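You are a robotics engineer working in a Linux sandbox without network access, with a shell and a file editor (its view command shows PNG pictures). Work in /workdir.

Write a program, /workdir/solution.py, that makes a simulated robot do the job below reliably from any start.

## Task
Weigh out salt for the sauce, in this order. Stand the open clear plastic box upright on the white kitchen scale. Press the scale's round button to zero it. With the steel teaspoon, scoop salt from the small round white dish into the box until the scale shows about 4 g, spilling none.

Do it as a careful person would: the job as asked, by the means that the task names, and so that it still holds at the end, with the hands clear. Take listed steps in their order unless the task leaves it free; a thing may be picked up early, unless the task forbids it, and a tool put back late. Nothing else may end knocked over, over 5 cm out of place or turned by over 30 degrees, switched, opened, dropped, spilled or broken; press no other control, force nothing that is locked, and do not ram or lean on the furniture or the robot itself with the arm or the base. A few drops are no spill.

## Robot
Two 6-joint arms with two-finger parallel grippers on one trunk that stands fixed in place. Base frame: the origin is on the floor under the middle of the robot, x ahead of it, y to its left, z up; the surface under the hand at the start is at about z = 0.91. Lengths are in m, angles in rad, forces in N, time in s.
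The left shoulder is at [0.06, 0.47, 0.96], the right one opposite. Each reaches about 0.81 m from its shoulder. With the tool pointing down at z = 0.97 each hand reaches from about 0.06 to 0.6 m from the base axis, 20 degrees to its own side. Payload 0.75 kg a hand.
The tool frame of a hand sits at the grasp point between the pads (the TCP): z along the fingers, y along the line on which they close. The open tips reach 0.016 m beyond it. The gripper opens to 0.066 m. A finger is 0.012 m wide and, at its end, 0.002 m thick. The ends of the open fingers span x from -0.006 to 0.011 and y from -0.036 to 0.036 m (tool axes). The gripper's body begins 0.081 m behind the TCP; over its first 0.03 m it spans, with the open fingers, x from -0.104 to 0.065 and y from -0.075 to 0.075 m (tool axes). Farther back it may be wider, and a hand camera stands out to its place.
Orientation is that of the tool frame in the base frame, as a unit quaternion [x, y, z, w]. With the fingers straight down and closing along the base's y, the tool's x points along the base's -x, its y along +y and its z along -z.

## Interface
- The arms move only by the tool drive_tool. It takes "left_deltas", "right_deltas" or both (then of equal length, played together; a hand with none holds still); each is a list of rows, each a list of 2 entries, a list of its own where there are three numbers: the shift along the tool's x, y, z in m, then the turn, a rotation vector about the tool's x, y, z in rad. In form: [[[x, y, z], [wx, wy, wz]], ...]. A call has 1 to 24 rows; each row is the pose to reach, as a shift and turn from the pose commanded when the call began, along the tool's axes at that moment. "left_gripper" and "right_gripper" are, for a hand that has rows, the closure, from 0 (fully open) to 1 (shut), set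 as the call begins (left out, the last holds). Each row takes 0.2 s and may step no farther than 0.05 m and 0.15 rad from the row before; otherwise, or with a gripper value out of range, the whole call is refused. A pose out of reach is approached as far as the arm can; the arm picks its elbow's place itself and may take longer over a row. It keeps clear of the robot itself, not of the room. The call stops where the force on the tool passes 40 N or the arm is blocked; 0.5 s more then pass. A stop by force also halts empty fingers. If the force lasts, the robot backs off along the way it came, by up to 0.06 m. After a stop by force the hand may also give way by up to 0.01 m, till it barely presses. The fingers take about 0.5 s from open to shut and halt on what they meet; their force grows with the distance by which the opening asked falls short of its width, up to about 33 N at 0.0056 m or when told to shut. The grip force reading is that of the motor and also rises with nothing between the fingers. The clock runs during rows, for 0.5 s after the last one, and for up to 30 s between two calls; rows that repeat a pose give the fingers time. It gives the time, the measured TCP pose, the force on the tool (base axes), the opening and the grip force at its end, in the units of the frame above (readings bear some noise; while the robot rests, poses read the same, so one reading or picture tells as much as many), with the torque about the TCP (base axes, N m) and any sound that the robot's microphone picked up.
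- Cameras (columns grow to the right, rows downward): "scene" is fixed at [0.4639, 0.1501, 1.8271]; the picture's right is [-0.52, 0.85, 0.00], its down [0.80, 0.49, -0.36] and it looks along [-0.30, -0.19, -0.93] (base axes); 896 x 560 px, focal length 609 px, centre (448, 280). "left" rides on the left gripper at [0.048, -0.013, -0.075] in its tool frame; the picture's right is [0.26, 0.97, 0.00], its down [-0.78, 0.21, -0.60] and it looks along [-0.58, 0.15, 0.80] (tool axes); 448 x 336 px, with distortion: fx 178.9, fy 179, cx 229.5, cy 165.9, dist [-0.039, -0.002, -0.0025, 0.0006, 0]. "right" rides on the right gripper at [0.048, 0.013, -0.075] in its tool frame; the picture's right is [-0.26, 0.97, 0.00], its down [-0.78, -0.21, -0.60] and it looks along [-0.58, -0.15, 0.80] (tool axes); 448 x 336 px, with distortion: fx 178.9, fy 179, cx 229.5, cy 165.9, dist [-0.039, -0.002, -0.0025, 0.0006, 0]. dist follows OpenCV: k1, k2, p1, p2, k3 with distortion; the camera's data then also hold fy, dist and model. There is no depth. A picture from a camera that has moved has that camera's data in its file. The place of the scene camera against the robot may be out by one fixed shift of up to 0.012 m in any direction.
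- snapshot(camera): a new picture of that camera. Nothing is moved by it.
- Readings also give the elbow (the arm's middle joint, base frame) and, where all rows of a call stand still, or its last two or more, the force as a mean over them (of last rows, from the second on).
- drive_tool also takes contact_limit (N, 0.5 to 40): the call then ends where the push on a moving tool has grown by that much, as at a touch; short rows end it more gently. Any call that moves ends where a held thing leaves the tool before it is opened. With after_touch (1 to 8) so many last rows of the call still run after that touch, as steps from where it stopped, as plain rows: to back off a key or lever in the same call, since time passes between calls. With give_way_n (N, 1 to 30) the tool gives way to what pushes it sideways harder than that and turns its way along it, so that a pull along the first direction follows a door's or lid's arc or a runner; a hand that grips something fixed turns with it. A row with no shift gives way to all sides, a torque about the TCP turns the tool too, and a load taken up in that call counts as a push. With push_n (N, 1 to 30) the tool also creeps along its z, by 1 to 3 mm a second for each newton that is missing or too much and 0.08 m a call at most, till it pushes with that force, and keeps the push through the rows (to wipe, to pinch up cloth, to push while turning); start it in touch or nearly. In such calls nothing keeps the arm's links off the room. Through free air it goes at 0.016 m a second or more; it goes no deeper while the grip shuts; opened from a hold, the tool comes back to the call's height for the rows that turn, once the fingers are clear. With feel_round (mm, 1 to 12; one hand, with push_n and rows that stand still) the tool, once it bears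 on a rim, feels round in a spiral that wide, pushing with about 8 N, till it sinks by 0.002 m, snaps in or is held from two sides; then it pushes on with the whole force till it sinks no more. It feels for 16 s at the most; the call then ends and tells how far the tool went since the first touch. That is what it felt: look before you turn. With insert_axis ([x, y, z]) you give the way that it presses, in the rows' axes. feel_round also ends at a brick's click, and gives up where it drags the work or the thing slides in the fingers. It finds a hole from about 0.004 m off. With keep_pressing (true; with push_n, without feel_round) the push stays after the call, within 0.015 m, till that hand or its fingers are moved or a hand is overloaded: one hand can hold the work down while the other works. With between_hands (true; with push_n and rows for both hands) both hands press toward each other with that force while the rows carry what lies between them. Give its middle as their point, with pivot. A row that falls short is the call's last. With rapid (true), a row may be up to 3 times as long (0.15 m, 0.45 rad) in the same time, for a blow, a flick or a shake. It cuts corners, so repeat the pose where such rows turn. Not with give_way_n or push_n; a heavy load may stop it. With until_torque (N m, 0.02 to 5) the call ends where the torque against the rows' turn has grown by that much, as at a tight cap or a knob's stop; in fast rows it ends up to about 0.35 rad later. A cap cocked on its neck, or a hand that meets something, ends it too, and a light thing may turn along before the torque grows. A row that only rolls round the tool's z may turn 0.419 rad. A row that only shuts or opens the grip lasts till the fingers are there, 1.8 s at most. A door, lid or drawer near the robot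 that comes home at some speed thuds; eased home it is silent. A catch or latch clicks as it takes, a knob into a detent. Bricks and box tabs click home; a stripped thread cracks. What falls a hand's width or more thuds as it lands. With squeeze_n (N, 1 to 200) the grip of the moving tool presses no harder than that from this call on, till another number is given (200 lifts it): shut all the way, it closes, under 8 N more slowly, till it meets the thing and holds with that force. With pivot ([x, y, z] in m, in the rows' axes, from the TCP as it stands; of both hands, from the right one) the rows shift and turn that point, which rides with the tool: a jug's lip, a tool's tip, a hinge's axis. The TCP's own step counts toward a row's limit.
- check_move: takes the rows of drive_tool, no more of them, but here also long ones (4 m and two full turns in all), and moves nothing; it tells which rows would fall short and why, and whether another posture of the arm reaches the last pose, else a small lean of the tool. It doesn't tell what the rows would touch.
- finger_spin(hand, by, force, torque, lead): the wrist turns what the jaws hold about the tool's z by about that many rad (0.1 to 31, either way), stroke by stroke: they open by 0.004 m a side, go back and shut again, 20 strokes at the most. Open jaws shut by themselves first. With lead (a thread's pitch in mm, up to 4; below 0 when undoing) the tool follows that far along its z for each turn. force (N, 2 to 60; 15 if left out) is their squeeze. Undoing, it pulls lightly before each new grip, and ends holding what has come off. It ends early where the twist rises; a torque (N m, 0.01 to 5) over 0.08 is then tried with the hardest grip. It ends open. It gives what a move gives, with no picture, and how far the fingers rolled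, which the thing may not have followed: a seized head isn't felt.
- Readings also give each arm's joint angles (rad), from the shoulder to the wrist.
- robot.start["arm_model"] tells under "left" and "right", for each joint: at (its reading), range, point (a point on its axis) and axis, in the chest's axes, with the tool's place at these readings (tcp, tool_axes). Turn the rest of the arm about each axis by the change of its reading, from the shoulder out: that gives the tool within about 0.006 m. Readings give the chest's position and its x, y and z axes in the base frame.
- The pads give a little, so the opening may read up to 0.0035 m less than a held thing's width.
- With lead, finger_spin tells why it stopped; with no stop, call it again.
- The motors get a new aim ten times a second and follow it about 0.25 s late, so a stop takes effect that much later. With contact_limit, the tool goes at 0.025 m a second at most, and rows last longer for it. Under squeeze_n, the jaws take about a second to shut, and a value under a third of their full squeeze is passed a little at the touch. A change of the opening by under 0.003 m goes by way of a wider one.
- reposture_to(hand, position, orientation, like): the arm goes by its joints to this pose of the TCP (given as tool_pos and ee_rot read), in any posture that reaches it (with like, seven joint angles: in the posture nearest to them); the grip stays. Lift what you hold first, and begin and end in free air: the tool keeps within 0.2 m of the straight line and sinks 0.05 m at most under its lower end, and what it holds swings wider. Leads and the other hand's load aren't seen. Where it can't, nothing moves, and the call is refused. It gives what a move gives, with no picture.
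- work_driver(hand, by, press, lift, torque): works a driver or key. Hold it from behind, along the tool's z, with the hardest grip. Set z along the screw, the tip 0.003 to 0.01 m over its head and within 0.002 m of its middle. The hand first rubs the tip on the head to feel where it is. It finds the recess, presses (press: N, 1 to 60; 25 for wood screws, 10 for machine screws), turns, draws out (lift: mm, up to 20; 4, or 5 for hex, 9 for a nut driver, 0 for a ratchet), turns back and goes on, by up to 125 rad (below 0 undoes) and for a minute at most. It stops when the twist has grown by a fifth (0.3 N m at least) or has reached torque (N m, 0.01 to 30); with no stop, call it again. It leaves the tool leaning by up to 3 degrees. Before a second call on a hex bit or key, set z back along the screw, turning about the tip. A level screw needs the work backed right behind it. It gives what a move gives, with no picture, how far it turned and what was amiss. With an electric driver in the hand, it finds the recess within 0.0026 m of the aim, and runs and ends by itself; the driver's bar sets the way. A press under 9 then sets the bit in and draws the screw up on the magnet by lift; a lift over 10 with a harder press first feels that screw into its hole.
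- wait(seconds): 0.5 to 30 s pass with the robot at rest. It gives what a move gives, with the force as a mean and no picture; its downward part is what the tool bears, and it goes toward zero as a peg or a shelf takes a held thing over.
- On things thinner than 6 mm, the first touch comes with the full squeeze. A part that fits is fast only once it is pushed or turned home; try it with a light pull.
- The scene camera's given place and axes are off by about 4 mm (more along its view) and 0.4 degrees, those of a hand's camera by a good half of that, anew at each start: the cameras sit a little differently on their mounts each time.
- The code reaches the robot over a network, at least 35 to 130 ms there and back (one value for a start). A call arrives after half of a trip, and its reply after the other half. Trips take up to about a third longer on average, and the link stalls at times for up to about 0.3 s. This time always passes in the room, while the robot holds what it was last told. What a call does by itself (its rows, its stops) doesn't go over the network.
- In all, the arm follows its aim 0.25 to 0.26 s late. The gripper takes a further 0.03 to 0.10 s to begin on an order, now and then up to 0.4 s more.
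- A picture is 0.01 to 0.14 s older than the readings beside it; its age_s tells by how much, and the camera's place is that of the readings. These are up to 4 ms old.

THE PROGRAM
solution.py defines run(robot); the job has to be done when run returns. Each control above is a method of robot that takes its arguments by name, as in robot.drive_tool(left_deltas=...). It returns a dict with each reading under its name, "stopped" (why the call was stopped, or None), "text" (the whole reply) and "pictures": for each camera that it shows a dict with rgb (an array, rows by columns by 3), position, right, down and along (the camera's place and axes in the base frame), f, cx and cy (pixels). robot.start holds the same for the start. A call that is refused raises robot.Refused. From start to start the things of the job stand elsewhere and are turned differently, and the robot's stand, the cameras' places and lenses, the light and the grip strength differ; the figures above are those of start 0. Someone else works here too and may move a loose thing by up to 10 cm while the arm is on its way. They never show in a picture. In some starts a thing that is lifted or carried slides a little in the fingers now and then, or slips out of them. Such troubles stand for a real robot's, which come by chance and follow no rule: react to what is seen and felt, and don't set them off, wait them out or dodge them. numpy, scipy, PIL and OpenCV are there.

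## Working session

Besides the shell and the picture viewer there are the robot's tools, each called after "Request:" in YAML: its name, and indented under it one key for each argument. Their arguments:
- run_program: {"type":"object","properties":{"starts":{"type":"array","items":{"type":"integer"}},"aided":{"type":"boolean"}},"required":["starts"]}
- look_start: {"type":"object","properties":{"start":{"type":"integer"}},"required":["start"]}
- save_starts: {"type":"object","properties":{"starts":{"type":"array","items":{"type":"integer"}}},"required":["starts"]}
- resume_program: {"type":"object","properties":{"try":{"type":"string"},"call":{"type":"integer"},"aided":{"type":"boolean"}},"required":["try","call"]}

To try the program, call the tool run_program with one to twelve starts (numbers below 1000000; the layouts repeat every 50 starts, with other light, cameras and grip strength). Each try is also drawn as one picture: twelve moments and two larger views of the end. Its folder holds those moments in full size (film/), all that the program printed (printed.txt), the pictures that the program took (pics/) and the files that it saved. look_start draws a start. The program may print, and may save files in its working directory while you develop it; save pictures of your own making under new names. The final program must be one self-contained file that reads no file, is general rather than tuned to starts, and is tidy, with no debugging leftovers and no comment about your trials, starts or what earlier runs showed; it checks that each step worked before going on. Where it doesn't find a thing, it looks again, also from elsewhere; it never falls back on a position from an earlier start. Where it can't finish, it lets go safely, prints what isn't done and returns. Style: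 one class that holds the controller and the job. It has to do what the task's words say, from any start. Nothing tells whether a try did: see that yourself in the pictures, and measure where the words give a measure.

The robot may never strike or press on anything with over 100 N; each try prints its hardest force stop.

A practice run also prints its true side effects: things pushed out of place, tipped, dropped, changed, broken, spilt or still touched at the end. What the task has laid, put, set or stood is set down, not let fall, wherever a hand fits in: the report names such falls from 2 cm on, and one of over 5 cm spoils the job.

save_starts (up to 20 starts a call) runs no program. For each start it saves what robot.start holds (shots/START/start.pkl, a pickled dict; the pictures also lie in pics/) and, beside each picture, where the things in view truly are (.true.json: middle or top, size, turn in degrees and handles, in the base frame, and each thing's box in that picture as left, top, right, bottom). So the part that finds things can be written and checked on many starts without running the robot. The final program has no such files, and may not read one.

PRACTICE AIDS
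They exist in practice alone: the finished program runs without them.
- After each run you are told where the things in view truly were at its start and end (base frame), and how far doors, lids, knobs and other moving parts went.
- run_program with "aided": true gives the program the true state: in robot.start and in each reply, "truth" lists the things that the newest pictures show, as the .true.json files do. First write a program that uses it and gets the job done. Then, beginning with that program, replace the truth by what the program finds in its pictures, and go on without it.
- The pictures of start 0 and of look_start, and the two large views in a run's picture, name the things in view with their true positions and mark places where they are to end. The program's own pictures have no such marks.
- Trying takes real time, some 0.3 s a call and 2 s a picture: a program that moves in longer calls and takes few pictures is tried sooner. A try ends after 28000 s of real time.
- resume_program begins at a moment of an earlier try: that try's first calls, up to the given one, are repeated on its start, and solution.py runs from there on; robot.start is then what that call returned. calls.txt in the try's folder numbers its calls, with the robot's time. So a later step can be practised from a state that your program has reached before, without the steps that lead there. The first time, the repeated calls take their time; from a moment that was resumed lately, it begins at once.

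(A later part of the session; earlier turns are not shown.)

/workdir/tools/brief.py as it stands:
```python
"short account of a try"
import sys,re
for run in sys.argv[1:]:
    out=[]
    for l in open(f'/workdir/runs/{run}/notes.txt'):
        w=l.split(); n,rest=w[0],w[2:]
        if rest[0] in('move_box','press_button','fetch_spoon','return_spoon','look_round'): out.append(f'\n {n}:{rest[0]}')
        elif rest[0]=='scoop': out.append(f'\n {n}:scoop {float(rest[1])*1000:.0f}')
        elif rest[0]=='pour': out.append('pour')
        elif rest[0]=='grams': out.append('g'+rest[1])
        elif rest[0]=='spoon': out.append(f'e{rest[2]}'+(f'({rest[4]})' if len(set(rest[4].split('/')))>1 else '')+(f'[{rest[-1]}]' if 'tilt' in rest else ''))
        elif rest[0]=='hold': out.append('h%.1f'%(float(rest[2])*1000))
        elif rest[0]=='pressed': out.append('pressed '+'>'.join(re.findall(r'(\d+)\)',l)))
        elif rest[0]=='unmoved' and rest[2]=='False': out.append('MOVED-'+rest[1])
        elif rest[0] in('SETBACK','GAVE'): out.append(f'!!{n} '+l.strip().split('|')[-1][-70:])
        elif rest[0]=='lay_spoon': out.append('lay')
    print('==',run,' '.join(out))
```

Request:
run_program:
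  starts: [104,155,209,111,164,215,121,172,224,127,182,233]
  aided: true

```text
start 104: the program ran to its end; ended at 494 s after 244 calls; force stops 0; side effects: none; picture: runs/020_start104/film.png
truly, at the start (base frame, m): food box middle [0.332, -0.204, 0.94], turned -4.0 degrees; kitchen scale pan top [0.418, -0.03, 0.928], turned -90.0 degrees; kitchen scale tare button middle [0.314, -0.085, 0.929], slid to -0.0 (shut 0.0, open 0.002); teaspoon middle [0.292, 0.24, 0.917], turned 42.0 degrees; salt dish middle [0.415, 0.118, 0.933], turned 84.0 degrees; kitchen scale middle [0.4, -0.03, 0.919], turned -90.0 degrees; top sink unit drawer middle [0.475, -0.08, 0.788], slid to 0.0 (shut 0.0, open 0.475); dish brush middle [0.648, -0.13, 0.93], turned -85.0 degrees
truly, at the end (base frame, m): food box middle [0.415, -0.03, 0.958], turned -89.0 degrees; kitchen scale pan top [0.418, -0.03, 0.928], turned -90.0 degrees; kitchen scale tare button middle [0.314, -0.085, 0.929], slid to -0.0 (shut 0.0, open 0.002); teaspoon middle [0.292, 0.239, 0.917], turned 41.0 degrees; salt dish middle [0.415, 0.118, 0.933], turned 84.0 degrees
truly, parts that move: kitchen scale tare button slides from 0 (shut) to 2 (open) mm: -0 at the start, -0 to 1.5 on the way, -0 at the end; top sink unit drawer slides from 0 (shut) to 475 (open) mm: 0 at the start, 0 to 0 on the way, 0 at the end; tap lever turns from 0 (shut) to 40 (open) degrees: 0 at the start, 0 to 0 on the way, 0 at the end; tap spout turns from 0 (shut) to 60 (open) degrees: 0 at the start, 0 to 0 on the way, 0 at the end
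The scale shows 4 g.

start 155: the program ran to its end; ended at 458 s after 230 calls; force stops 0; side effects: none; picture: runs/020_start155/film.png
truly, at the start (base frame, m): food box middle [0.502, -0.255, 0.94], turned -63.0 degrees; kitchen scale pan top [0.418, -0.03, 0.928], turned -90.0 degrees; kitchen scale tare button middle [0.314, -0.085, 0.929], slid to -0.0 (shut 0.0, open 0.002); teaspoon middle [0.317, 0.237, 0.917], turned 17.0 degrees; salt dish middle [0.286, 0.121, 0.933], turned 172.0 degrees; kitchen scale middle [0.4, -0.03, 0.919], turned -90.0 degrees; top sink unit drawer middle [0.475, -0.08, 0.788], slid to 0.0 (shut 0.0, open 0.475); dish brush middle [0.648, -0.13, 0.93], turned -85.0 degrees
truly, at the end (base frame, m): food box middle [0.418, -0.03, 0.958], turned -91.0 degrees; kitchen scale pan top [0.418, -0.03, 0.928], turned -90.0 degrees; kitchen scale tare button middle [0.314, -0.085, 0.929], slid to -0.0 (shut 0.0, open 0.002); teaspoon middle [0.318, 0.237, 0.917], turned 16.0 degrees; salt dish middle [0.286, 0.121, 0.933], turned 172.0 degrees; tap spout middle [0.7, 0.575, 1.182], turned to 0.0 degrees (shut 0.0, open 60.0)
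truly, parts that move: kitchen scale tare button slides from 0 (shut) to 2 (open) mm: -0 at the start, -0 to 1.7 on the way, -0 at the end; top sink unit drawer slides from 0 (shut) to 475 (open) mm: 0 at the start, 0 to 0 on the way, 0 at the end; tap lever turns from 0 (shut) to 40 (open) degrees: 0 at the start, 0 to 0 on the way, 0 at the end; tap spout turns from 0 (shut) to 60 (open) degrees: 0 at the start, 0 to 0 on the way, 0 at the end; second sink unit drawer slides from 0 (shut) to 475 (open) mm: 0 at the start, 0 to 0 on the way, 0 at the end
The scale shows 4 g.

start 209: the program ran to its end; ended at 472 s after 237 calls; force stops 0; side effects: none; picture: runs/020_start209/film.png
truly, at the start (base frame, m): food box middle [0.404, -0.255, 0.94], turned -29.0 degrees; kitchen scale pan top [0.418, -0.03, 0.928], turned -90.0 degrees; kitchen scale tare button middle [0.314, -0.085, 0.929], slid to -0.0 (shut 0.0, open 0.002); teaspoon middle [0.291, 0.196, 0.917], turned 93.0 degrees; salt dish middle [0.49, 0.124, 0.933], turned 165.0 degrees; kitchen scale middle [0.4, -0.03, 0.919], turned -90.0 degrees; dish brush middle [0.648, -0.13, 0.93], turned -85.0 degrees
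truly, at the end (base frame, m): food box middle [0.416, -0.03, 0.958], turned -90.0 degrees; kitchen scale pan top [0.418, -0.03, 0.928], turned -90.0 degrees; kitchen scale tare button middle [0.314, -0.085, 0.929], slid to -0.0 (shut 0.0, open 0.002); teaspoon middle [0.291, 0.194, 0.917], turned 93.0 degrees; salt dish middle [0.49, 0.124, 0.933], turned 166.0 degrees
truly, parts that move: kitchen scale tare button slides from 0 (shut) to 2 (open) mm: -0 at the start, -0 to 0.6 on the way, -0 at the end; tap spout turns from 0 (shut) to 60 (open) degrees: 0 at the start, 0 to 0 on the way, 0 at the end; tap lever turns from 0 (shut) to 40 (open) degrees: 0 at the start, 0 to 0 on the way, 0 at the end; top sink unit drawer slides from 0 (shut) to 475 (open) mm: 0 at the start, 0 to 0 on the way, 0 at the end
The scale shows 4 g.

start 111: the program ran to its end; ended at 652 s after 347 calls; force stops 11, the hardest at 55 N; side effects: none; picture: runs/020_start111/film.png
truly, at the start (base frame, m): food box middle [0.301, -0.232, 0.94], turned 37.0 degrees; kitchen scale pan top [0.418, -0.03, 0.928], turned -90.0 degrees; kitchen scale tare button middle [0.314, -0.085, 0.929], slid to -0.0 (shut 0.0, open 0.002); teaspoon middle [0.316, 0.216, 0.917], turned 107.0 degrees; salt dish middle [0.447, 0.135, 0.933], turned -89.0 degrees; kitchen scale middle [0.4, -0.03, 0.919], turned -90.0 degrees; top sink unit drawer middle [0.475, -0.08, 0.788], slid to 0.0 (shut 0.0, open 0.475); dish brush middle [0.648, -0.13, 0.93], turned -85.0 degrees
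truly, at the end (base frame, m): food box middle [0.417, -0.029, 0.958], turned 89.0 degrees; kitchen scale pan top [0.418, -0.03, 0.928], turned -90.0 degrees; kitchen scale tare button middle [0.314, -0.085, 0.929], slid to -0.0 (shut 0.0, open 0.002); teaspoon middle [0.323, 0.203, 0.917], turned 104.0 degrees; salt dish middle [0.447, 0.135, 0.933], turned -89.0 degrees
truly, parts that move: kitchen scale tare button slides from 0 (shut) to 2 (open) mm: -0 at the start, -0 to 1.1 on the way, -0 at the end; top sink unit drawer slides from 0 (shut) to 475 (open) mm: 0 at the start, 0 to 0 on the way, 0 at the end; tap lever turns from 0 (shut) to 40 (open) degrees: 0 at the start, 0 to 0 on the way, 0 at the end; tap spout turns from 0 (shut) to 60 (open) degrees: 0 at the start, 0 to 0 on the way, 0 at the end; second sink unit drawer slides from 0 (shut) to 475 (open) mm: 0 at the start, 0 to 0 on the way, 0 at the end
he commanded pose is now the measured one
Trying again: the left arm was stopped: stopped in row 6 (left hand): the force on the tool passed its limit at 40 N (the readings are from after the stop); the commanded pose is now the measured one
Trying again: the left arm was stopped: stopped in row 6 (left hand): the force on the tool passed its limit at 40 N (the readings are from after the stop); the commanded pose is now the measured one
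Trying again: the left arm was stopped: stopped in row 6 (left hand): the force on the tool passed its limit at 40 N (the readings are from after the stop); the commanded pose is now the measured one
Trying again: the left arm was stopped: stopped in row 6 (left hand): the force on the tool passed its limit at 40 N (the readings are from after the stop); the commanded pose is now the measured one
Trying again: the left arm was stopped: stopped in row 6 (left hand): the force on the tool passed its limit at 40 N (the readings are from after the stop); the commanded pose is now the measured one
Trying again: the left arm was stopped: stopped in row 4 (left hand): the force on the tool passed its limit at 40 N (the readings are from after the stop); the commanded pose is now the measured one
Trying again: the left arm was stopped: stopped in row 4 (left hand): the force on the tool passed its limit at 40 N (the readings are from after the stop); the commanded pose is now the measured one
Not done (the left arm was stopped: stopped in row 4 (left hand): the force on the tool passed its limit at 40 N (the readings are from after the stop); the commanded pose is now the measured one): laying the spoon back
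Trying again: the left arm was stopped: stopped in row 3 (left hand): the force on the tool passed its limit at 40 N (the readings are from after the stop); the commanded pose is now the measured one
Trying again: the left arm was stopped: stopped in row 3 (left hand): the force on the tool passed its limit at 40 N (the readings are from after the stop); the commanded pose is now the measured one
Trying again: the left arm was stopped: stopped in row 3 (left hand): the force on the tool passed its limit at 40 N (the readings are from after the stop); the commanded pose is now the measured one
Not done (the left arm was stopped: stopped in row 3 (left hand): the force on the tool passed its limit at 40 N (the readings are from after the stop); the commanded pose is now the measured one): clearing the hands
The scale shows 4 g.

start 164: the program ran to its end; ended at 503 s after 257 calls; force stops 0; side effects: none; picture: runs/020_start164/film.png
truly, at the start (base frame, m): food box middle [0.488, -0.283, 0.94], turned 131.0 degrees; kitchen scale pan top [0.418, -0.03, 0.928], turned -90.0 degrees; kitchen scale tare button middle [0.314, -0.085, 0.929], slid to -0.0 (shut 0.0, open 0.002); teaspoon middle [0.432, 0.258, 0.917], turned 13.0 degrees; salt dish middle [0.307, 0.138, 0.933], turned 84.0 degrees; kitchen scale middle [0.4, -0.03, 0.919], turned -90.0 degrees; top sink unit drawer middle [0.475, -0.08, 0.788], slid to 0.0 (shut 0.0, open 0.475); dish brush middle [0.648, -0.13, 0.93], turned -85.0 degrees
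truly, at the end (base frame, m): food box middle [0.416, -0.032, 0.958], turned 91.0 degrees; kitchen scale pan top [0.418, -0.03, 0.928], turned -90.0 degrees; kitchen scale tare button middle [0.314, -0.085, 0.929], slid to -0.0 (shut 0.0, open 0.002); teaspoon middle [0.428, 0.256, 0.917], turned 13.0 degrees; salt dish middle [0.307, 0.138, 0.933], turned 84.0 degrees
truly, parts that move: kitchen scale tare button slides from 0 (shut) to 2 (open) mm: -0 at the start, -0 to 2 on the way, -0 at the end; top sink unit drawer slides from 0 (shut) to 475 (open) mm: 0 at the start, 0 to 0 on the way, 0 at the end; tap lever turns from 0 (shut) to 40 (open) degrees: 0 at the start, 0 to 0 on the way, 0 at the end; tap spout turns from 0 (shut) to 60 (open) degrees: 0 at the start, 0 to 0 on the way, 0 at the end
Trying again: the box was moved
The scale shows 4 g.

start 215: the program ran to its end; ended at 545 s after 283 calls; force stops 0; side effects: none; picture: runs/020_start215/film.png
truly, at the start (base frame, m): food box middle [0.4, -0.29, 0.94], turned -130.0 degrees; kitchen scale pan top [0.418, -0.08, 0.928], turned -90.0 degrees; kitchen scale tare button middle [0.314, -0.135, 0.929], slid to -0.0 (shut 0.0, open 0.002); teaspoon middle [0.28, 0.215, 0.917], turned -97.0 degrees; salt dish middle [0.467, 0.075, 0.933], turned -110.0 degrees; kitchen scale middle [0.4, -0.08, 0.919], turned -90.0 degrees; top sink unit drawer middle [0.475, -0.13, 0.788], slid to 0.0 (shut 0.0, open 0.475); dish brush middle [0.648, -0.18, 0.93], turned -85.0 degrees
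truly, at the end (base frame, m): food box middle [0.418, -0.079, 0.958], turned -90.0 degrees; kitchen scale pan top [0.418, -0.08, 0.928], turned -90.0 degrees; kitchen scale tare button middle [0.314, -0.135, 0.929], slid to -0.0 (shut 0.0, open 0.002); teaspoon middle [0.283, 0.225, 0.917], turned -97.0 degrees; salt dish middle [0.467, 0.075, 0.933], turned -110.0 degrees
truly, parts that move: kitchen scale tare button slides from 0 (shut) to 2 (open) mm: -0 at the start, -0 to 1.4 on the way, -0 at the end; top sink unit drawer slides from 0 (shut) to 475 (open) mm: 0 at the start, 0 to 0 on the way, 0 at the end; tap spout turns from 0 (shut) to 60 (open) degrees: 0 at the start, 0 to 0 on the way, 0 at the end; tap lever turns from 0 (shut) to 40 (open) degrees: 0 at the start, 0 to 0 on the way, 0 at the end
Trying again: the spoon has shifted in the fingers
The scale shows 4 g.

start 121: the program ran to its end; ended at 981 s after 550 calls; force stops 0; side effects: none; picture: runs/020_start121/film.png
truly, at the start (base frame, m): food box middle [0.565, -0.209, 0.94], turned -106.0 degrees; kitchen scale pan top [0.468, 0.02, 0.928], turned -90.0 degrees; kitchen scale tare button middle [0.364, -0.035, 0.929], slid to -0.0 (shut 0.0, open 0.002); teaspoon middle [0.52, 0.235, 0.917], turned -120.0 degrees; salt dish middle [0.358, 0.18, 0.933], turned 72.0 degrees; kitchen scale middle [0.45, 0.02, 0.919], turned -90.0 degrees; top sink unit drawer middle [0.525, -0.03, 0.788], slid to 0.0 (shut 0.0, open 0.475); dish brush middle [0.698, -0.08, 0.93], turned -85.0 degrees
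truly, at the end (base frame, m): food box middle [0.465, 0.019, 0.958], turned -90.0 degrees; kitchen scale pan top [0.468, 0.02, 0.928], turned -90.0 degrees; kitchen scale tare button middle [0.364, -0.035, 0.929], slid to -0.0 (shut 0.0, open 0.002); teaspoon middle [0.596, 0.218, 0.917], turned -129.0 degrees; salt dish middle [0.358, 0.18, 0.933], turned 72.0 degrees
truly, parts that move: kitchen scale tare button slides from 0 (shut) to 2 (open) mm: -0 at the start, -0 to 1.1 on the way, -0 at the end; top sink unit drawer slides from 0 (shut) to 475 (open) mm: 0 at the start, 0 to 0 on the way, 0 at the end; tap lever turns from 0 (shut) to 40 (open) degrees: 0 at the start, 0 to 0 on the way, 0 at the end; tap spout turns from 0 (shut) to 60 (open) degrees: 0 at the start, 0 to 0 on the way, 0 at the end; second sink unit drawer slides from 0 (shut) to 475 (open) mm: 0 at the start, 0 to 0 on the way, 0 at the end
Trying again: the spoon was moved
Trying again: the spoon has shifted in the fingers
The scale shows 4 g.

start 172: the program ran to its end; ended at 409 s after 202 calls; force stops 0; side effects: none; picture: runs/020_start172/film.png
truly, at the start (base frame, m): food box middle [0.442, -0.194, 0.94], turned 138.0 degrees; kitchen scale pan top [0.418, 0.02, 0.928], turned -90.0 degrees; kitchen scale tare button middle [0.314, -0.035, 0.929], slid to -0.0 (shut 0.0, open 0.002); teaspoon middle [0.348, 0.335, 0.917], turned -7.0 degrees; salt dish middle [0.329, 0.187, 0.933], turned -98.0 degrees; kitchen scale middle [0.4, 0.02, 0.919], turned -90.0 degrees; top sink unit drawer middle [0.475, -0.03, 0.788], slid to 0.0 (shut 0.0, open 0.475); dish brush middle [0.648, -0.08, 0.93], turned -85.0 degrees
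truly, at the end (base frame, m): food box middle [0.416, 0.023, 0.958], turned 91.0 degrees; kitchen scale pan top [0.418, 0.02, 0.928], turned -90.0 degrees; kitchen scale tare button middle [0.314, -0.035, 0.929], slid to -0.0 (shut 0.0, open 0.002); teaspoon middle [0.333, 0.337, 0.917], turned -9.0 degrees; salt dish middle [0.329, 0.187, 0.933], turned -98.0 degrees
truly, parts that move: kitchen scale tare button slides from 0 (shut) to 2 (open) mm: -0 at the start, -0 to 2 on the way, -0 at the end; top sink unit drawer slides from 0 (shut) to 475 (open) mm: 0 at the start, 0 to 0 on the way, 0 at the end; tap lever turns from 0 (shut) to 40 (open) degrees: 0 at the start, 0 to 0 on the way, 0 at the end
Trying again: the left arm was stopped: stopped in row 7 (left hand): the held thing left the tool; the commanded pose is now the measured one
Not done (it shows 11 g): leaving the right weight on the scale

start 224: the program ran to its end; ended at 456 s after 234 calls; force stops 0; side effects: none; picture: runs/020_start224/film.png
truly, at the start (base frame, m): food box middle [0.388, -0.334, 0.94], turned 120.0 degrees; kitchen scale pan top [0.418, -0.08, 0.928], turned -90.0 degrees; kitchen scale tare button middle [0.314, -0.135, 0.929], slid to -0.0 (shut 0.0, open 0.002); teaspoon middle [0.326, 0.101, 0.917], turned -25.0 degrees; salt dish middle [0.53, 0.087, 0.933], turned 101.0 degrees; kitchen scale middle [0.4, -0.08, 0.919], turned -90.0 degrees; tap spout middle [0.7, 0.525, 1.182], turned to 0.0 degrees (shut 0.0, open 60.0); tap lever middle [0.778, 0.465, 0.982], turned to 0.0 degrees (shut 0.0, open 40.0); dish brush middle [0.648, -0.18, 0.93], turned -85.0 degrees
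truly, at the end (base frame, m): food box middle [0.417, -0.08, 0.958], turned 91.0 degrees; kitchen scale pan top [0.418, -0.08, 0.928], turned -90.0 degrees; kitchen scale tare button middle [0.314, -0.135, 0.929], slid to -0.0 (shut 0.0, open 0.002); teaspoon middle [0.321, 0.104, 0.917], turned -25.0 degrees; salt dish middle [0.53, 0.087, 0.933], turned 101.0 degrees
truly, parts that move: kitchen scale tare button slides from 0 (shut) to 2 (open) mm: -0 at the start, -0 to 0.9 on the way, -0 at the end; tap spout turns from 0 (shut) to 60 (open) degrees: 0 at the start, 0 to 0 on the way, 0 at the end; tap lever turns from 0 (shut) to 40 (open) degrees: 0 at the start, 0 to 0 on the way, 0 at the end
The scale shows 4 g.

start 127: the program ran to its end; ended at 686 s after 408 calls; force stops 0; side effects: none; picture: runs/020_start127/film.png
truly, at the start (base frame, m): food box middle [0.367, -0.225, 0.94], turned -153.0 degrees; kitchen scale pan top [0.418, -0.03, 0.928], turned -90.0 degrees; kitchen scale tare button middle [0.314, -0.085, 0.929], slid to -0.0 (shut 0.0, open 0.002); teaspoon middle [0.279, 0.165, 0.917], turned -68.0 degrees; salt dish middle [0.475, 0.146, 0.933], turned -22.0 degrees; kitchen scale middle [0.4, -0.03, 0.919], turned -90.0 degrees; top sink unit drawer middle [0.475, -0.08, 0.788], slid to 0.0 (shut 0.0, open 0.475); dish brush middle [0.648, -0.13, 0.93], turned -85.0 degrees
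truly, at the end (base frame, m): food box middle [0.416, -0.028, 0.958], turned -90.0 degrees; kitchen scale pan top [0.418, -0.03, 0.928], turned -90.0 degrees; kitchen scale tare button middle [0.314, -0.085, 0.929], slid to -0.0 (shut 0.0, open 0.002); teaspoon middle [0.279, 0.166, 0.917], turned -69.0 degrees; salt dish middle [0.475, 0.146, 0.933], turned -22.0 degrees
truly, parts that move: kitchen scale tare button slides from 0 (shut) to 2 (open) mm: -0 at the start, -0 to 1.8 on the way, -0 at the end; top sink unit drawer slides from 0 (shut) to 475 (open) mm: 0 at the start, 0 to 0 on the way, 0 at the end; tap lever turns from 0 (shut) to 40 (open) degrees: 0 at the start, 0 to 0 on the way, 0 at the end; tap spout turns from 0 (shut) to 60 (open) degrees: 0 at the start, 0 to 0 on the way, 0 at the end; second sink unit drawer slides from 0 (shut) to 475 (open) mm: 0 at the start, 0 to 0 on the way, 0 at the end
Trying again: the spoon was moved
The scale shows 4 g.

start 182: the program ran to its end; ended at 611 s after 316 calls; force stops 0; side effects: none; picture: runs/020_start182/film.png
truly, at the start (base frame, m): food box middle [0.377, -0.284, 0.94], turned 57.0 degrees; kitchen scale pan top [0.418, -0.03, 0.928], turned -90.0 degrees; kitchen scale tare button middle [0.314, -0.085, 0.929], slid to -0.0 (shut 0.0, open 0.002); teaspoon middle [0.327, 0.258, 0.917], turned 161.0 degrees; salt dish middle [0.333, 0.136, 0.933], turned -107.0 degrees; kitchen scale middle [0.4, -0.03, 0.919], turned -90.0 degrees; top sink unit drawer middle [0.475, -0.08, 0.788], slid to 0.0 (shut 0.0, open 0.475); dish brush middle [0.648, -0.13, 0.93], turned -85.0 degrees
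truly, at the end (base frame, m): food box middle [0.419, -0.031, 0.958], turned 90.0 degrees; kitchen scale pan top [0.418, -0.03, 0.928], turned -90.0 degrees; kitchen scale tare button middle [0.314, -0.085, 0.929], slid to -0.0 (shut 0.0, open 0.002); teaspoon middle [0.329, 0.259, 0.917], turned 161.0 degrees; salt dish middle [0.333, 0.136, 0.933], turned -107.0 degrees
truly, parts that move: kitchen scale tare button slides from 0 (shut) to 2 (open) mm: -0 at the start, -0 to 2 on the way, -0 at the end; top sink unit drawer slides from 0 (shut) to 475 (open) mm: 0 at the start, 0 to 0 on the way, 0 at the end; tap lever turns from 0 (shut) to 40 (open) degrees: 0 at the start, 0 to 0 on the way, 0 at the end; tap spout turns from 0 (shut) to 60 (open) degrees: 0 at the start, 0 to 0 on the way, 0 at the end
Trying again: the spoon was moved
Trying again: the spoon was moved
The scale shows 4 g.

start 233: the program ran to its end; ended at 461 s after 236 calls; force stops 0; side effects: none; picture: runs/020_start233/film.png
truly, at the start (base frame, m): food box middle [0.378, -0.282, 0.94], turned -60.0 degrees; kitchen scale pan top [0.418, -0.03, 0.928], turned -90.0 degrees; kitchen scale tare button middle [0.314, -0.085, 0.929], slid to -0.0 (shut 0.0, open 0.002); teaspoon middle [0.372, 0.264, 0.917], turned -148.0 degrees; salt dish middle [0.458, 0.146, 0.933], turned -102.0 degrees; kitchen scale middle [0.4, -0.03, 0.919], turned -90.0 degrees; dish brush middle [0.648, -0.13, 0.93], turned -85.0 degrees
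truly, at the end (base frame, m): food box middle [0.418, -0.031, 0.958], turned -90.0 degrees; kitchen scale pan top [0.418, -0.03, 0.928], turned -90.0 degrees; kitchen scale tare button middle [0.314, -0.085, 0.929], slid to -0.0 (shut 0.0, open 0.002); teaspoon middle [0.375, 0.265, 0.917], turned -147.0 degrees; salt dish middle [0.458, 0.146, 0.933], turned -102.0 degrees
truly, parts that move: kitchen scale tare button slides from 0 (shut) to 2 (open) mm: -0 at the start, -0 to 1.7 on the way, -0 at the end; tap lever turns from 0 (shut) to 40 (open) degrees: 0 at the start, 0 to 0 on the way, 0 at the end; tap spout turns from 0 (shut) to 60 (open) degrees: 0 at the start, 0 to 0 on the way, 0 at the end
The scale shows 4 g.
```

```bash
cd /workdir; ls; ls runs 2>/dev/null | tail -20; python3 tools/brief.py 020_start111 020_start172 | sed -E 's/(g[0-9]+ )\1+/\1/g' | cut -c1-260
```

```text
pics
runs
shots
solution.py
src
start0
tmp
tools
017_start29
017_start31
017_start56
018_start29
019_start13
019_start2
019_start29
019_start7
020_start104
020_start111
020_start121
020_start127
020_start155
020_start164
020_start172
020_start182
020_start209
020_start215
020_start224
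020_start233
== 020_start111 
 33:move_box MOVED-box !!50  RuntimeError: the box was moved 
 50:move_box h2.7 h2.5 h2.5 g80 
 95:press_button g0 
 116:fetch_spoon pressed 0>0 h6.8 h6.8 g0 
 142:scoop 15 e2.1[15/16] e2.1[27/28] e1.2[2/1] e1.2[1/0] pour g0 e0.9[1/0] g0 g2 g3 
 187:scoop 11 e-2.4(6.1/6.8)[16/21] e-2.1(6.1/6.8)[24/28] e-2.4(6.1/6.8)[5/1] e-3.0(6.1/6.8)[5/1] pour g3 e-3.0(6.1/6.8)[4/0] g3 g4 
 231:return_spoon lay h6.3 !!236 s are from after the stop); the commanded pose is now the measured one 
 237:return_spoon lay !!238 s are from after the stop); the commanded pose is now the measured one 
 239:return_spoon lay !!240 s are from after the stop); the commanded pose is now the measured one 
 241:return_spoon lay !!242 s are from after the stop); the commanded pose is now the measured one 
 243:return_spoon lay !!244 s are from after the stop); the commanded pose is now the measured one 
 245:return_spoon lay !!246 s are from after the stop); the commanded pose is now the measured one 
 247:return_spoon lay h5.8 !!253 s are from after the stop); the commanded pose is now the measured one 
 254:return_spoon lay h4.2 !!260 s are from after the stop); the commanded pose is now the measured one !!261 s are from after the stop); the commanded pose is now the measured one !!266 s are from after the stop); the commanded pose is now the measured one !!
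 280:move_box h2.9 h3.1 h2.3 g4 g4
== 020_start172 
 33:move_box h2.5 h2.6 h2.6 g80 
 66:press_button g0 
 89:fetch_spoon pressed 0>5 h6.5 !!112 e held thing left the tool; the commanded pose is now the measured one 
 114:fetch_spoon pressed 13>0 h6.3 h6.3 g0 
 141:scoop 15 e-4.2[15/11] e-3.0[32/29] e-8.1[1/5] e-8.4[4/0] pour g0 e-8.1(6.5/6.3)[8/2] g2 g3 g4 g11 
 181:return_spoon lay h6.3 g11 !!202  LookupError: it shows 11 g
```

```bash
cd /workdir; cat src/p0_head.py src/p5_ctl.py
```

```text
"""Weigh about 4 g of salt into the clear box on the kitchen scale.

The arms' readings are several degrees off, so every hand picture is matched
against the scene picture on the counter's speckled top, and the joint offsets
and camera mounts are fitted to these matches. All poses below are true poses
in the base frame, as 4 x 4 matrices.
"""
from itertools import product
from types import SimpleNamespace as Record

import cv2
import numpy as np
from numpy.linalg import inv, norm
from scipy.optimize import least_squares, minimize
from scipy.spatial.transform import Rotation

HANDS = ("left", "right")
OTHER = {"left": "right", "right": "left"}
JOINTS = [0, 1, 3, 4, 5, 6]            # the readings that belong to real joints
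EX, EY, EZ = np.eye(3)
COUNTER = 0.91
WORK_MIDDLE = np.c_[np.eye(4)[:, :3], [0.47, 0.0, COUNTER, 1.0]]
WORK_REACH, MAP_STEP = np.array([0.27, 0.42]), 0.002

# How far each joint stays behind its aim when it rises (row 0) or falls (row 1).
FRICTION_LAG = np.radians([[-0.2, -0.6, -0.3, -0.1, -0.15, -0.3],
                           [0.0, 1.2, 0.45, 0.3, 0.35, 0.05]])
# Expected size of the errors: joint offsets, camera mount, arm's foot; scene camera.
ARM_SPREAD = np.r_[[0.03, 0.03, 0.03, 0.05, 0.05, 0.05], [0.002] * 3, [0.003] * 3,
                   [0.001] * 3, [0.001] * 3]
SCENE_SPREAD = np.r_[[0.008] * 3, [0.006] * 3]
KEPT_FIRST, KEPT_LAST = 6, 10          # pictures whose matches stay in the fit

ROW_TIME = 0.2
FULL_OPENING, BOX_OPENING = 0.066, 0.030
EMPTY_GAP = 0.0007                     # shut fingers that read less hold nothing
EDGEWISE_GAP = 0.004                   # a spoon that reads less has twisted onto its side
SAFE_HEIGHT = COUNTER + 0.11           # above everything that belongs to the job
BOX_LIFT = 0.068                       # of the carried box over the counter
CARRY_HEIGHT = 0.108                   # of the spoon's tip over the counter
TARGET_GRAMS = 4
SCOOP_DEPTHS = (0.011, 0.013, 0.015)   # for one, two and more missing grams
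# The left hand's poses for the survey (x, y, z, yaw, lean, roll); the right one mirrors them.
SURVEY_POSES = [(0.33, 0.24, 1.10, 0.0, -0.25, 0.0), (0.36, 0.10, 1.09, -0.9, 0.1, 0.2),
                (0.44, 0.14, 1.09, -2.0, 0.0, 0.3), (0.47, 0.26, 1.09, -0.3, 0.2, -0.2),
                (0.45, 0.24, 1.08, 1.2, -0.1, -0.3), (0.36, 0.22, 1.08, -2.9, -0.2, 0.0)]
# The right hand's poses for reading the display (yaw, lean, x, y, z), in the scale's frame.
DISPLAY_POSES = [(0.15, 0.4, -0.100, -0.085, 0.090), (0.0, 0.4, -0.120, -0.090, 0.120),
                 (1.3, 0.45, -0.090, -0.075, 0.122)]

# The things: rounded rectangles in their own frames, whose origin lies under their middle.
SHAPES = {
    "scale": Record(half_x=0.110, half_y=0.085, corner=0.015, height=0.018),
    "box": Record(half_x=0.080, half_y=0.0445, corner=0.021, height=0.061, wall=0.008),
    "dish": Record(half_x=0.0445, half_y=0.0445, corner=0.0445, height=0.046, wall=0.0055),
    "spoon": Record(half_x=0.070, half_y=0.014, corner=0.014, height=0.014),
}
PAN = np.array([0.018, 0.0, 0.018])    # on the scale, whose x points away from the display
BUTTON = np.array([-0.086, -0.055, 0.021])
DISPLAY = np.array([-0.086, 0.0, 0.018])
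# The spoon's x points to its bowl. The handle: x, half width, height.
HANDLE = np.array([[-0.070, 0.002, 0.002], [-0.066, 0.0044, 0.0018], [-0.055, 0.0047, 0.0018],
                   [-0.040, 0.0044, 0.0033], [-0.020, 0.0036, 0.0068], [0.0, 0.0027, 0.0105],
                   [0.015, 0.0022, 0.0127], [0.024, 0.0026, 0.0112]])
HANDLE_PINCH = -0.026                  # where it is best held
HANDLE_TAPER = 0.07                    # width gained per length, toward the end
HANDLE_LEVER = 0.064                   # how far the hand sees the end move per radian of dip
BOWL_MIDDLE = np.array([0.0475, 0.0, 0.0098])
BOWL_SIZE = np.array([0.0225, 0.0145, 0.0095])
SPOON_TIP = BOWL_MIDDLE + EX * BOWL_SIZE
SALT_LEVEL = 0.028
# A stroke through the salt: the tip's way past the dish's middle, its height over the salt,
# the share of the stroke's depth by which it sinks, and the spoon's pitch in degrees.
STROKE = np.array([[-0.002, 0.004, 0.0, 40], [0.007, 0.0, 0.7, 40], [0.016, 0.0, 1.0, 38],
                   [0.025, 0.0, 1.0, 32], [0.029, 0.0, 0.66, 25], [0.030, 0.003, 0.0, 14],
                   [0.026, 0.029, 0.0, 0]])
FLAT_MOVES = np.diag([0.001, 0.001, 0, 0, 0, 0.015])[[0, 1, 5]]
FINGER_END = np.array([0.005, 0.0, 0.015])      # in the tool's frame: the middle of the end
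FINGER_HEEL = np.array([0.011, 0.0, 0.015])     # and its corner on the camera's side

# The display's characters as strokes; a point is a column and a row, in base 36.
GLYPHS = {
    "0": "40 61 73 86 87 7a 6c 4d 2c 1a 07 06 13 21 40",
    "1": "13 50 5d/1d 8d",
    "2": "03 11 40 71 83 76 29 0d 8d",
    "3": "03 11 40 71 83 75 46 36/46 77 89 7c 4d 1c 0a",
    "4": "7d 70 60 09 0a 9a",
    "5": "80 10 16 35 55 76 89 7c 4d 1c 0a",
    "6": "82 71 40 11 05 09 1c 4d 7c 89 76 45 16 08",
    "7": "00 80 55 39 3d",
    "8": "46 15 03 11 40 71 83 75 46 17 09 1c 4d 7c 89 77 46",
    "9": "0b 1c 4d 7c 88 84 71 40 11 04 17 48 77 85",
    "-": "59 89",
    "g": "83 8e 7h 4i 1h/86 64 33 15 08 1b 3d 6c 8a",
}


class SaltWeigher:
    """The controller of both arms and the job."""

    def __init__(self, robot):
        self.robot = robot
        self.reply = robot.start
        self.scene = None
        self.scene_errors = np.zeros(6)
        self.calibrated = False
        self.models = make_models()
        self.places = {}
        self.misses = {}
        self.bare = None
        self.spoon_home = None
        self.spoon_grip = None         # the left tool's pose in the held spoon's frame
        self.spoon_ready = False
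        self.spoon_loaded = False
        self.zeroed = False
        self.shortfalls = []           # the grams that were missing before each spoonful
        self.arms = {hand: self.make_arm(hand) for hand in HANDS}

    # ---------------------------------------------------------------- arms

    def make_arm(self, hand):
        model = self.reply["arm_model"][hand]
        chest = np.array(self.reply["chest position"])
        read = self.read_pose(hand)
        return Record(
            at=np.array(model["at"])[JOINTS], range=np.array(model["range"])[JOINTS],
            point=np.array(model["point"])[JOINTS] + chest, axis=unit(np.array(model["axis"])[JOINTS]),
            home=pose(nearest_rotation(np.transpose(model["tool_axes"])), model["tcp"] + chest),
            mount=inv(read) @ make_view(self.reply["pictures"][hand]).given,
            command=read, lag=FRICTION_LAG.copy(), errors=np.zeros(len(ARM_SPREAD)), matches=[], held=None)

    def read_pose(self, hand):
        turn = Rotation.from_quat(self.reply[hand + "_ee_rot"]).as_matrix()
        return pose(turn, self.reply[hand + "_tool_pos"])

    def joints(self, hand):
        joints = inverse(self.arms[hand], self.read_pose(hand))
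        return np.array(self.reply[hand + "_joint angles"])[JOINTS] if joints is None else joints

    def tool(self, hand):
        return true_tool(self.arms[hand], self.joints(hand))

    def opening(self, hand):
        return self.reply[hand + "_finger_gap"]

    def send(self, hand, commands, opening=None, **options):
        """Play commanded poses, filling in rows where a step would be too long."""
        arm, rows, last = self.arms[hand], [], self.arms[hand].command
        for command in commands:
            distance, angle = gap_between(last, command)
            parts = int(max(distance / 0.048, angle / 0.145)) + 1
            rows += [blend(last, command, (k + 1) / parts) for k in range(parts)]
            last = command
        if opening is not None:
            options[hand + "_gripper"] = float(np.clip(1 - opening / FULL_OPENING, 0, 1))
        for first in range(0, len(rows), 24):
            part = rows[first:first + 24]
            steps = [inv(arm.command) @ row for row in part]
            options[hand + "_deltas"] = [[s[:3, 3].tolist(), rotvec(s[:3, :3]).tolist()] for s in steps]
            self.reply = self.robot.drive_tool(**options)
            if self.reply["stopped"]:
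                arm.command = self.read_pose(hand)
                raise RuntimeError(f"the {hand} arm was stopped: {self.reply['stopped']}")
            arm.command = part[-1]

    def follow_joints(self, hand, path, free=True, **options):
        """Go through joint readings, leading each joint by the lag that friction gives it."""
        arm = self.arms[hand]
        reached, way, commands = self.joints(hand), np.zeros(6), []
        for joints in path:
            moving = np.abs(joints - reached) > 0.002
            way = np.where(moving, np.sign(joints - reached), way)
            reached = np.where(moving, joints, reached)
            lag = np.where(way > 0, arm.lag[0], np.where(way < 0, arm.lag[1], arm.lag.mean(0)))
            commands.append(forward(arm, joints - lag))
        self.send(hand, commands + [commands[-1], forward(arm, path[-1] - arm.lag.mean(0))], **options)
        if free:
            miss = np.clip(self.joints(hand) - path[-1], -0.01, 0.01)
            arm.lag += 0.5 * miss * [way > 0, way < 0]
            arm.lag[1] = np.maximum(arm.lag[1], arm.lag[0])

    def follow(self, hand, frames, **options):
        path = [joints_for(self.arms[hand], frame, margin=-0.05) for frame in frames]
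        if any(joints is None for joints in path):
            raise RuntimeError(f"a pose is out of the {hand} arm's reach")
        self.follow_joints(hand, path, **options)

    def glide(self, hand, *goals, speed=0.1, spin=0.4, **options):
        """Move the tool along straight lines, easing in and out of each."""
        frames, start = [], self.tool(hand)
        for goal in goals:
            frames += [blend(start, goal, share) for share in eased(*gap_between(start, goal), speed, spin)]
            start = goal
        self.follow(hand, frames, **options)

    def settle(self, hand, goal, tolerance=0.0012, tries=3):
        for _ in range(tries):
            distance, angle = gap_between(self.tool(hand), goal)
            if distance < tolerance and angle < 0.012:
                return
            self.follow(hand, [goal])

    def travel(self, hand, goal, height=SAFE_HEIGHT, **options):
        """Go up, across in joint space so that the wrist unwinds, and down to the goal."""
        arm, start = self.arms[hand], self.tool(hand)
        for extra in (0.0, 0.025, 0.05, 0.08):
            stops = [self.raised(hand, frame, height + extra) for frame in (start, goal)]
            stops = [joints_for(arm, frame, margin=-0.05) for frame in stops + [goal]]
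            if any(joints is None for joints in stops):
                raise RuntimeError(f"a pose is out of the {hand} arm's reach")
            way = np.vstack([apply(true_tool(arm, joints), self.carried(hand))
                             for joints in np.linspace(*stops[:2], 12)])
            if way[:, 2].min() > height - 0.015 and self.clearance(way) > 0.012:
                break
        path = [self.joints(hand)]
        for joints in stops:
            count = int(np.abs((joints - path[-1]) * [1.5, 1.5, 1.5, 1, 1, 1]).max() / 0.1) + 1
            path += list(np.linspace(path[-1], joints, count + 1)[1:])
        self.follow_joints(hand, path[1:], **options)

    def carried(self, hand):
        """Points of the hand and of what it holds, in the tool's frame."""
        held = self.arms[hand].held
        load = [apply(inv(held.frame), held.points)] if held else []
        return np.vstack([HAND_BODY, finger_points(self.opening(hand))] + load)

    def raised(self, hand, frame, height):
        """The pose with all of the hand above the height, drawn in as far as reach demands."""
        arm = self.arms[hand]
        rise = max(0.0, height - apply(frame, self.carried(hand))[:, 2].min())
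        inward = unit((arm.point[1] - frame[:3, 3]) * [1, 1, 0])
        for back in np.arange(0, 0.16, 0.01):
            lifted = moved(frame, EZ * rise + inward * back)
            if joints_for(arm, lifted, margin=0.0) is not None:
                return lifted
        return frame

    def rise(self, hand, by, **options):
        """Lift the tool straight up, as far toward that height as it reaches."""
        for share in (1.0, 0.7, 0.4):
            goal = moved(self.tool(hand), EZ * by * share)
            if joints_for(self.arms[hand], goal, margin=-0.04) is not None:
                return self.glide(hand, goal, speed=0.06, **options)

    def grip(self, hand, opening, rows=4, **options):
        self.send(hand, [self.arms[hand].command] * rows, opening=opening, **options)

    # ------------------------------------------------------------- looking

    def look(self, camera):
        """A new picture with the camera's true pose."""
        view = make_view(self.robot.snapshot(camera=camera)["pictures"][camera])
        view.camera = camera
        if camera == "scene":
            view.frame = view.given @ small_pose(self.scene_errors)
        else:
            arm = self.arms[camera]
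            view.joints = inverse(arm, view.given @ inv(arm.mount))
            view.frame = true_camera(arm, view.joints)
            hide_own_fingers(view, true_tool(arm, view.joints), self.opening(camera))
        for hand in HANDS:
            if hand != camera:
                hide_spheres(view, arm_spheres(self.arms[hand], self.joints(hand), self.opening(hand)))
        if camera != "scene":
            self.locate(view)
        return view

    def viewpoints(self, hand, target, distance):
        """Tool poses from which the hand's camera has the target in free sight, best first."""
        arm, found = self.arms[hand], []
        outward = np.arctan2(*(target - arm.point[1])[[1, 0]])
        sight = unit([-0.3, -5 * arm.mount[1, 3], 1.0])
        for turn in np.arange(-2.5, 2.6, 0.5):
            for lean in (-0.2, 0.0, 0.2, 0.4, 0.6):
                axes = tool_down(outward + turn, lean)
                frame = pose(axes, target - axes @ (sight * distance + arm.mount[:3, 3]))
                if (apply(frame, self.carried(hand))[:, 2].min() > SAFE_HEIGHT - 0.01
                        and joints_for(arm, frame, margin=0.15) is not None):
                    found.append((abs(lean - 0.12) + 0.1 * abs(turn), frame))
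        return [frame for _, frame in sorted(found, key=lambda pair: pair[0])]

    def locate(self, view):
        """Refine a hand picture's pose on the counter's texture and keep the matches."""
        arm = self.arms[view.camera]
        if self.calibrated:
            stages = [(4, np.repeat([0.001, 0.003], 3))]
        else:
            stages = [(search, np.repeat([0.02, 0.1], 3)) for search in (40, 8, 3)]
        for search, spread in stages:
            found = match_counter(view, self.scene, search)
            if found is None:
                view.frame = true_camera(arm, view.joints)
                return False
            view.frame = fit_camera(view, *found, spread)
        chosen = np.linspace(0, len(found[0]) - 1, min(50, len(found[0]))).astype(int)
        rays = lens_rays(self.scene, project(self.scene, found[1][chosen]))
        lens = Record(lens=view.lens, dist=view.dist)
        arm.matches.append(Record(lens=lens, joints=view.joints, pixels=found[0][chosen], rays=rays))
        if self.calibrated:
            del arm.matches[KEPT_FIRST:-KEPT_LAST]
            self.calibrate([view.camera])
        return True

    def calibrate(self, hands):
        """Fit the arms' errors to the kept matches, and at first the scene camera's too."""
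        arms = [self.arms[hand] for hand in hands]
        spread = np.concatenate([ARM_SPREAD] * len(arms) + [SCENE_SPREAD] * (not self.calibrated))
        guess = np.concatenate([arm.errors for arm in arms] + [self.scene_errors] * (not self.calibrated))

        def unpack(scaled):
            *errors, rest = np.split(scaled * spread, len(ARM_SPREAD) * np.arange(1, len(arms) + 1))
            return errors, rest if len(rest) else self.scene_errors

        def misfit(scaled):
            errors, scene_errors = unpack(scaled)
            scene = self.scene.given @ small_pose(scene_errors)
            parts = [scaled]
            for arm, error in zip(arms, errors):
                for match in arm.matches:
                    pixels = project(match.lens, on_plane(scene, match.rays, COUNTER),
                                     true_camera(arm, match.joints, error))
                    parts.append((pixels - match.pixels).ravel() / 1.2)
            return np.concatenate(parts)

        fitted = least_squares(misfit, guess / spread, loss="soft_l1", f_scale=1.5,
                               max_nfev=3 if self.calibrated else 30).x
        errors, self.scene_errors = unpack(fitted)
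        for arm, error in zip(arms, errors):
            arm.errors = error
        self.scene.frame = self.scene.given @ small_pose(self.scene_errors)

    def park(self, hand):
        shoulder = self.arms[hand].point[1]
        goal = pose(tool_down(0.0), [shoulder[0] + 0.2, shoulder[1] * 1.08, 1.17])
        if gap_between(self.tool(hand), goal)[0] > 0.03:
            self.travel(hand, goal)

    def survey(self):
        """Look the counter over with all cameras and calibrate the arms on the way."""
        for hand in HANDS:
            self.park(hand)
        self.scene = self.look("scene")
        views = []
        for hand in HANDS:
            arm = self.arms[hand]
            side = np.sign(arm.point[1, 1])
            for x, y, z, yaw, lean, roll in SURVEY_POSES:
                self.travel(hand, pose(tool_down(side * yaw, lean, side * roll), [x, side * y, z]))
                views.append(self.look(hand))
            self.park(hand)
        if any(len(arm.matches) < 3 for arm in self.arms.values()):
            raise RuntimeError("the hand cameras don't recognise the counter")
        self.calibrate(HANDS)
        self.calibrated = True
        for view in views:
            view.frame = true_camera(self.arms[view.camera], view.joints)
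        views.append(self.scene)
        self.bare = bare_counter(views)
        for name in SHAPES:
            self.search(name, views)
        return True

    def fits(self, name, views, around, reach, swing=np.pi, count=4):
        if name != "box":
            return ranked_fits(self.models[name], views, around, reach, swing, count)
        model = self.models["seated box" if around[2, 3] > COUNTER + 0.01 else "box"]
        return ranked_fits(model, views, around, reach, swing, count, self.places.get("scale"))

    def fit(self, *arguments):
        return self.fits(*arguments)[0]

    def search(self, name, views):
        """The places where a thing may be, best first, which is noted; the box may stand on the pan."""
        fits, places = self.fits(name, views, WORK_MIDDLE, WORK_REACH, np.pi, 12), []
        if name == "box" and "scale" in self.places:
            fits += self.fits(name, views, self.places["scale"] @ pose(position=PAN), 0.07)
        for fit in sorted(fits, key=lambda fit: -fit.lead):
            if fit.lead > -0.2 and all(gap_between(fit.frame, place)[0] > 0.03 for place in places):
                places.append(fit.frame)
        if places:
            self.places[name] = places[0]
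        return places[:3]

    def look_at(self, hand, target):
        """Two near pictures of a point, from different sides."""
        frames = self.viewpoints(hand, target, 0.21) or self.viewpoints(hand, target, 0.28)
        views = []
        if frames:
            for frame in (frames[0], max(frames[:10], key=lambda other: gap_between(other, frames[0])[1])):
                self.travel(hand, frame, **({} if self.arms[hand].held else {"opening": FULL_OPENING}))
                views.append(self.look(hand))
        return views

    def look_round(self):
        """Pictures of the whole work area from both hands' cameras."""
        views = []
        for hand in HANDS:
            self.park(OTHER[hand])
            side = np.sign(self.arms[hand].point[1, 1])
            for x, y in ((0.33, 0.26), (0.36, 0.08), (0.52, 0.08), (0.52, 0.26)):
                views += self.look_at(hand, np.array([x, side * y, COUNTER + 0.03]))
            self.park(hand)
        return views

    def find(self, name, hand):
        """Fix a thing's place from near; where it isn't seen there, search wider and look again."""
        self.park(OTHER[hand])
        places, views = [self.places[name]] if name in self.places else [], []
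        for attempt in range(4):
            if attempt:
                self.park(hand)
                places = self.search(name, views + [self.look("scene")] if attempt % 2 else self.look_round())
            for place in places:
                near = self.look_at(hand, apply(place, EZ * self.models[name].height))
                for chosen in (near + [self.look("scene")], near) if near else ():
                    fit = self.fit(name, chosen, place, 0.016, 0.2)
                    if fit.lead > -0.03 * attempt:
                        self.places[name] = fit.frame
                        return
                views += near
        raise LookupError(f"the {name} isn't to be seen")

    def unmoved(self, name, *cameras):
        """False if new pictures miss the thing at its place or show it elsewhere.

        A miss doesn't count if, after the last one, a near look found the thing just there.
        """
        views, place = [self.look(camera) for camera in cameras], self.places[name]
        here, best = self.fit(name, views, place, 0.002, 0.0, 1), self.fit(name, views, place, 0.1)
        if best.lead > 0 and best.score > here.score + 0.05:
            if gap_between(best.frame, place)[0] < (0.009 if name == "box" else 0.006):
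                return True
        elif here.seen < 0.25 or here.score > self.models[name].least - 0.08:
            return True
        missed, self.misses[name] = self.misses.get(name, place), place
        return missed is not place and gap_between(missed, place)[0] < 0.004

    def display_poses(self):
        """Poses of the right hand that show the display and leave the box to the left hand."""
        frames = [self.places["scale"] @ pose(tool_down(yaw, lean), place) for yaw, lean, *place in DISPLAY_POSES]
        return [frame for frame in frames if joints_for(self.arms["right"], frame, margin=0.0) is not None]

    def read_display(self):
        """The grams on the display, read by the right hand's camera, or None if they can't be made out."""
        def away(frame):
            return gap_between(self.tool("right"), frame)[0] > 0.015

        for frame in sorted(self.display_poses(), key=away):
            if away(frame):
                self.travel("right", frame, opening=FULL_OPENING)
            view = self.look("right")
            grams = read_grams(view, self.fit("scale", [view], self.places["scale"], 0.012, 0.07, 1).frame)
            if grams is not None:
                return grams
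        return None

    def grams(self):
        grams = self.read_display()
        if grams is None:
            self.find("scale", "right")
            raise RuntimeError("the display can't be read")
        return grams
```

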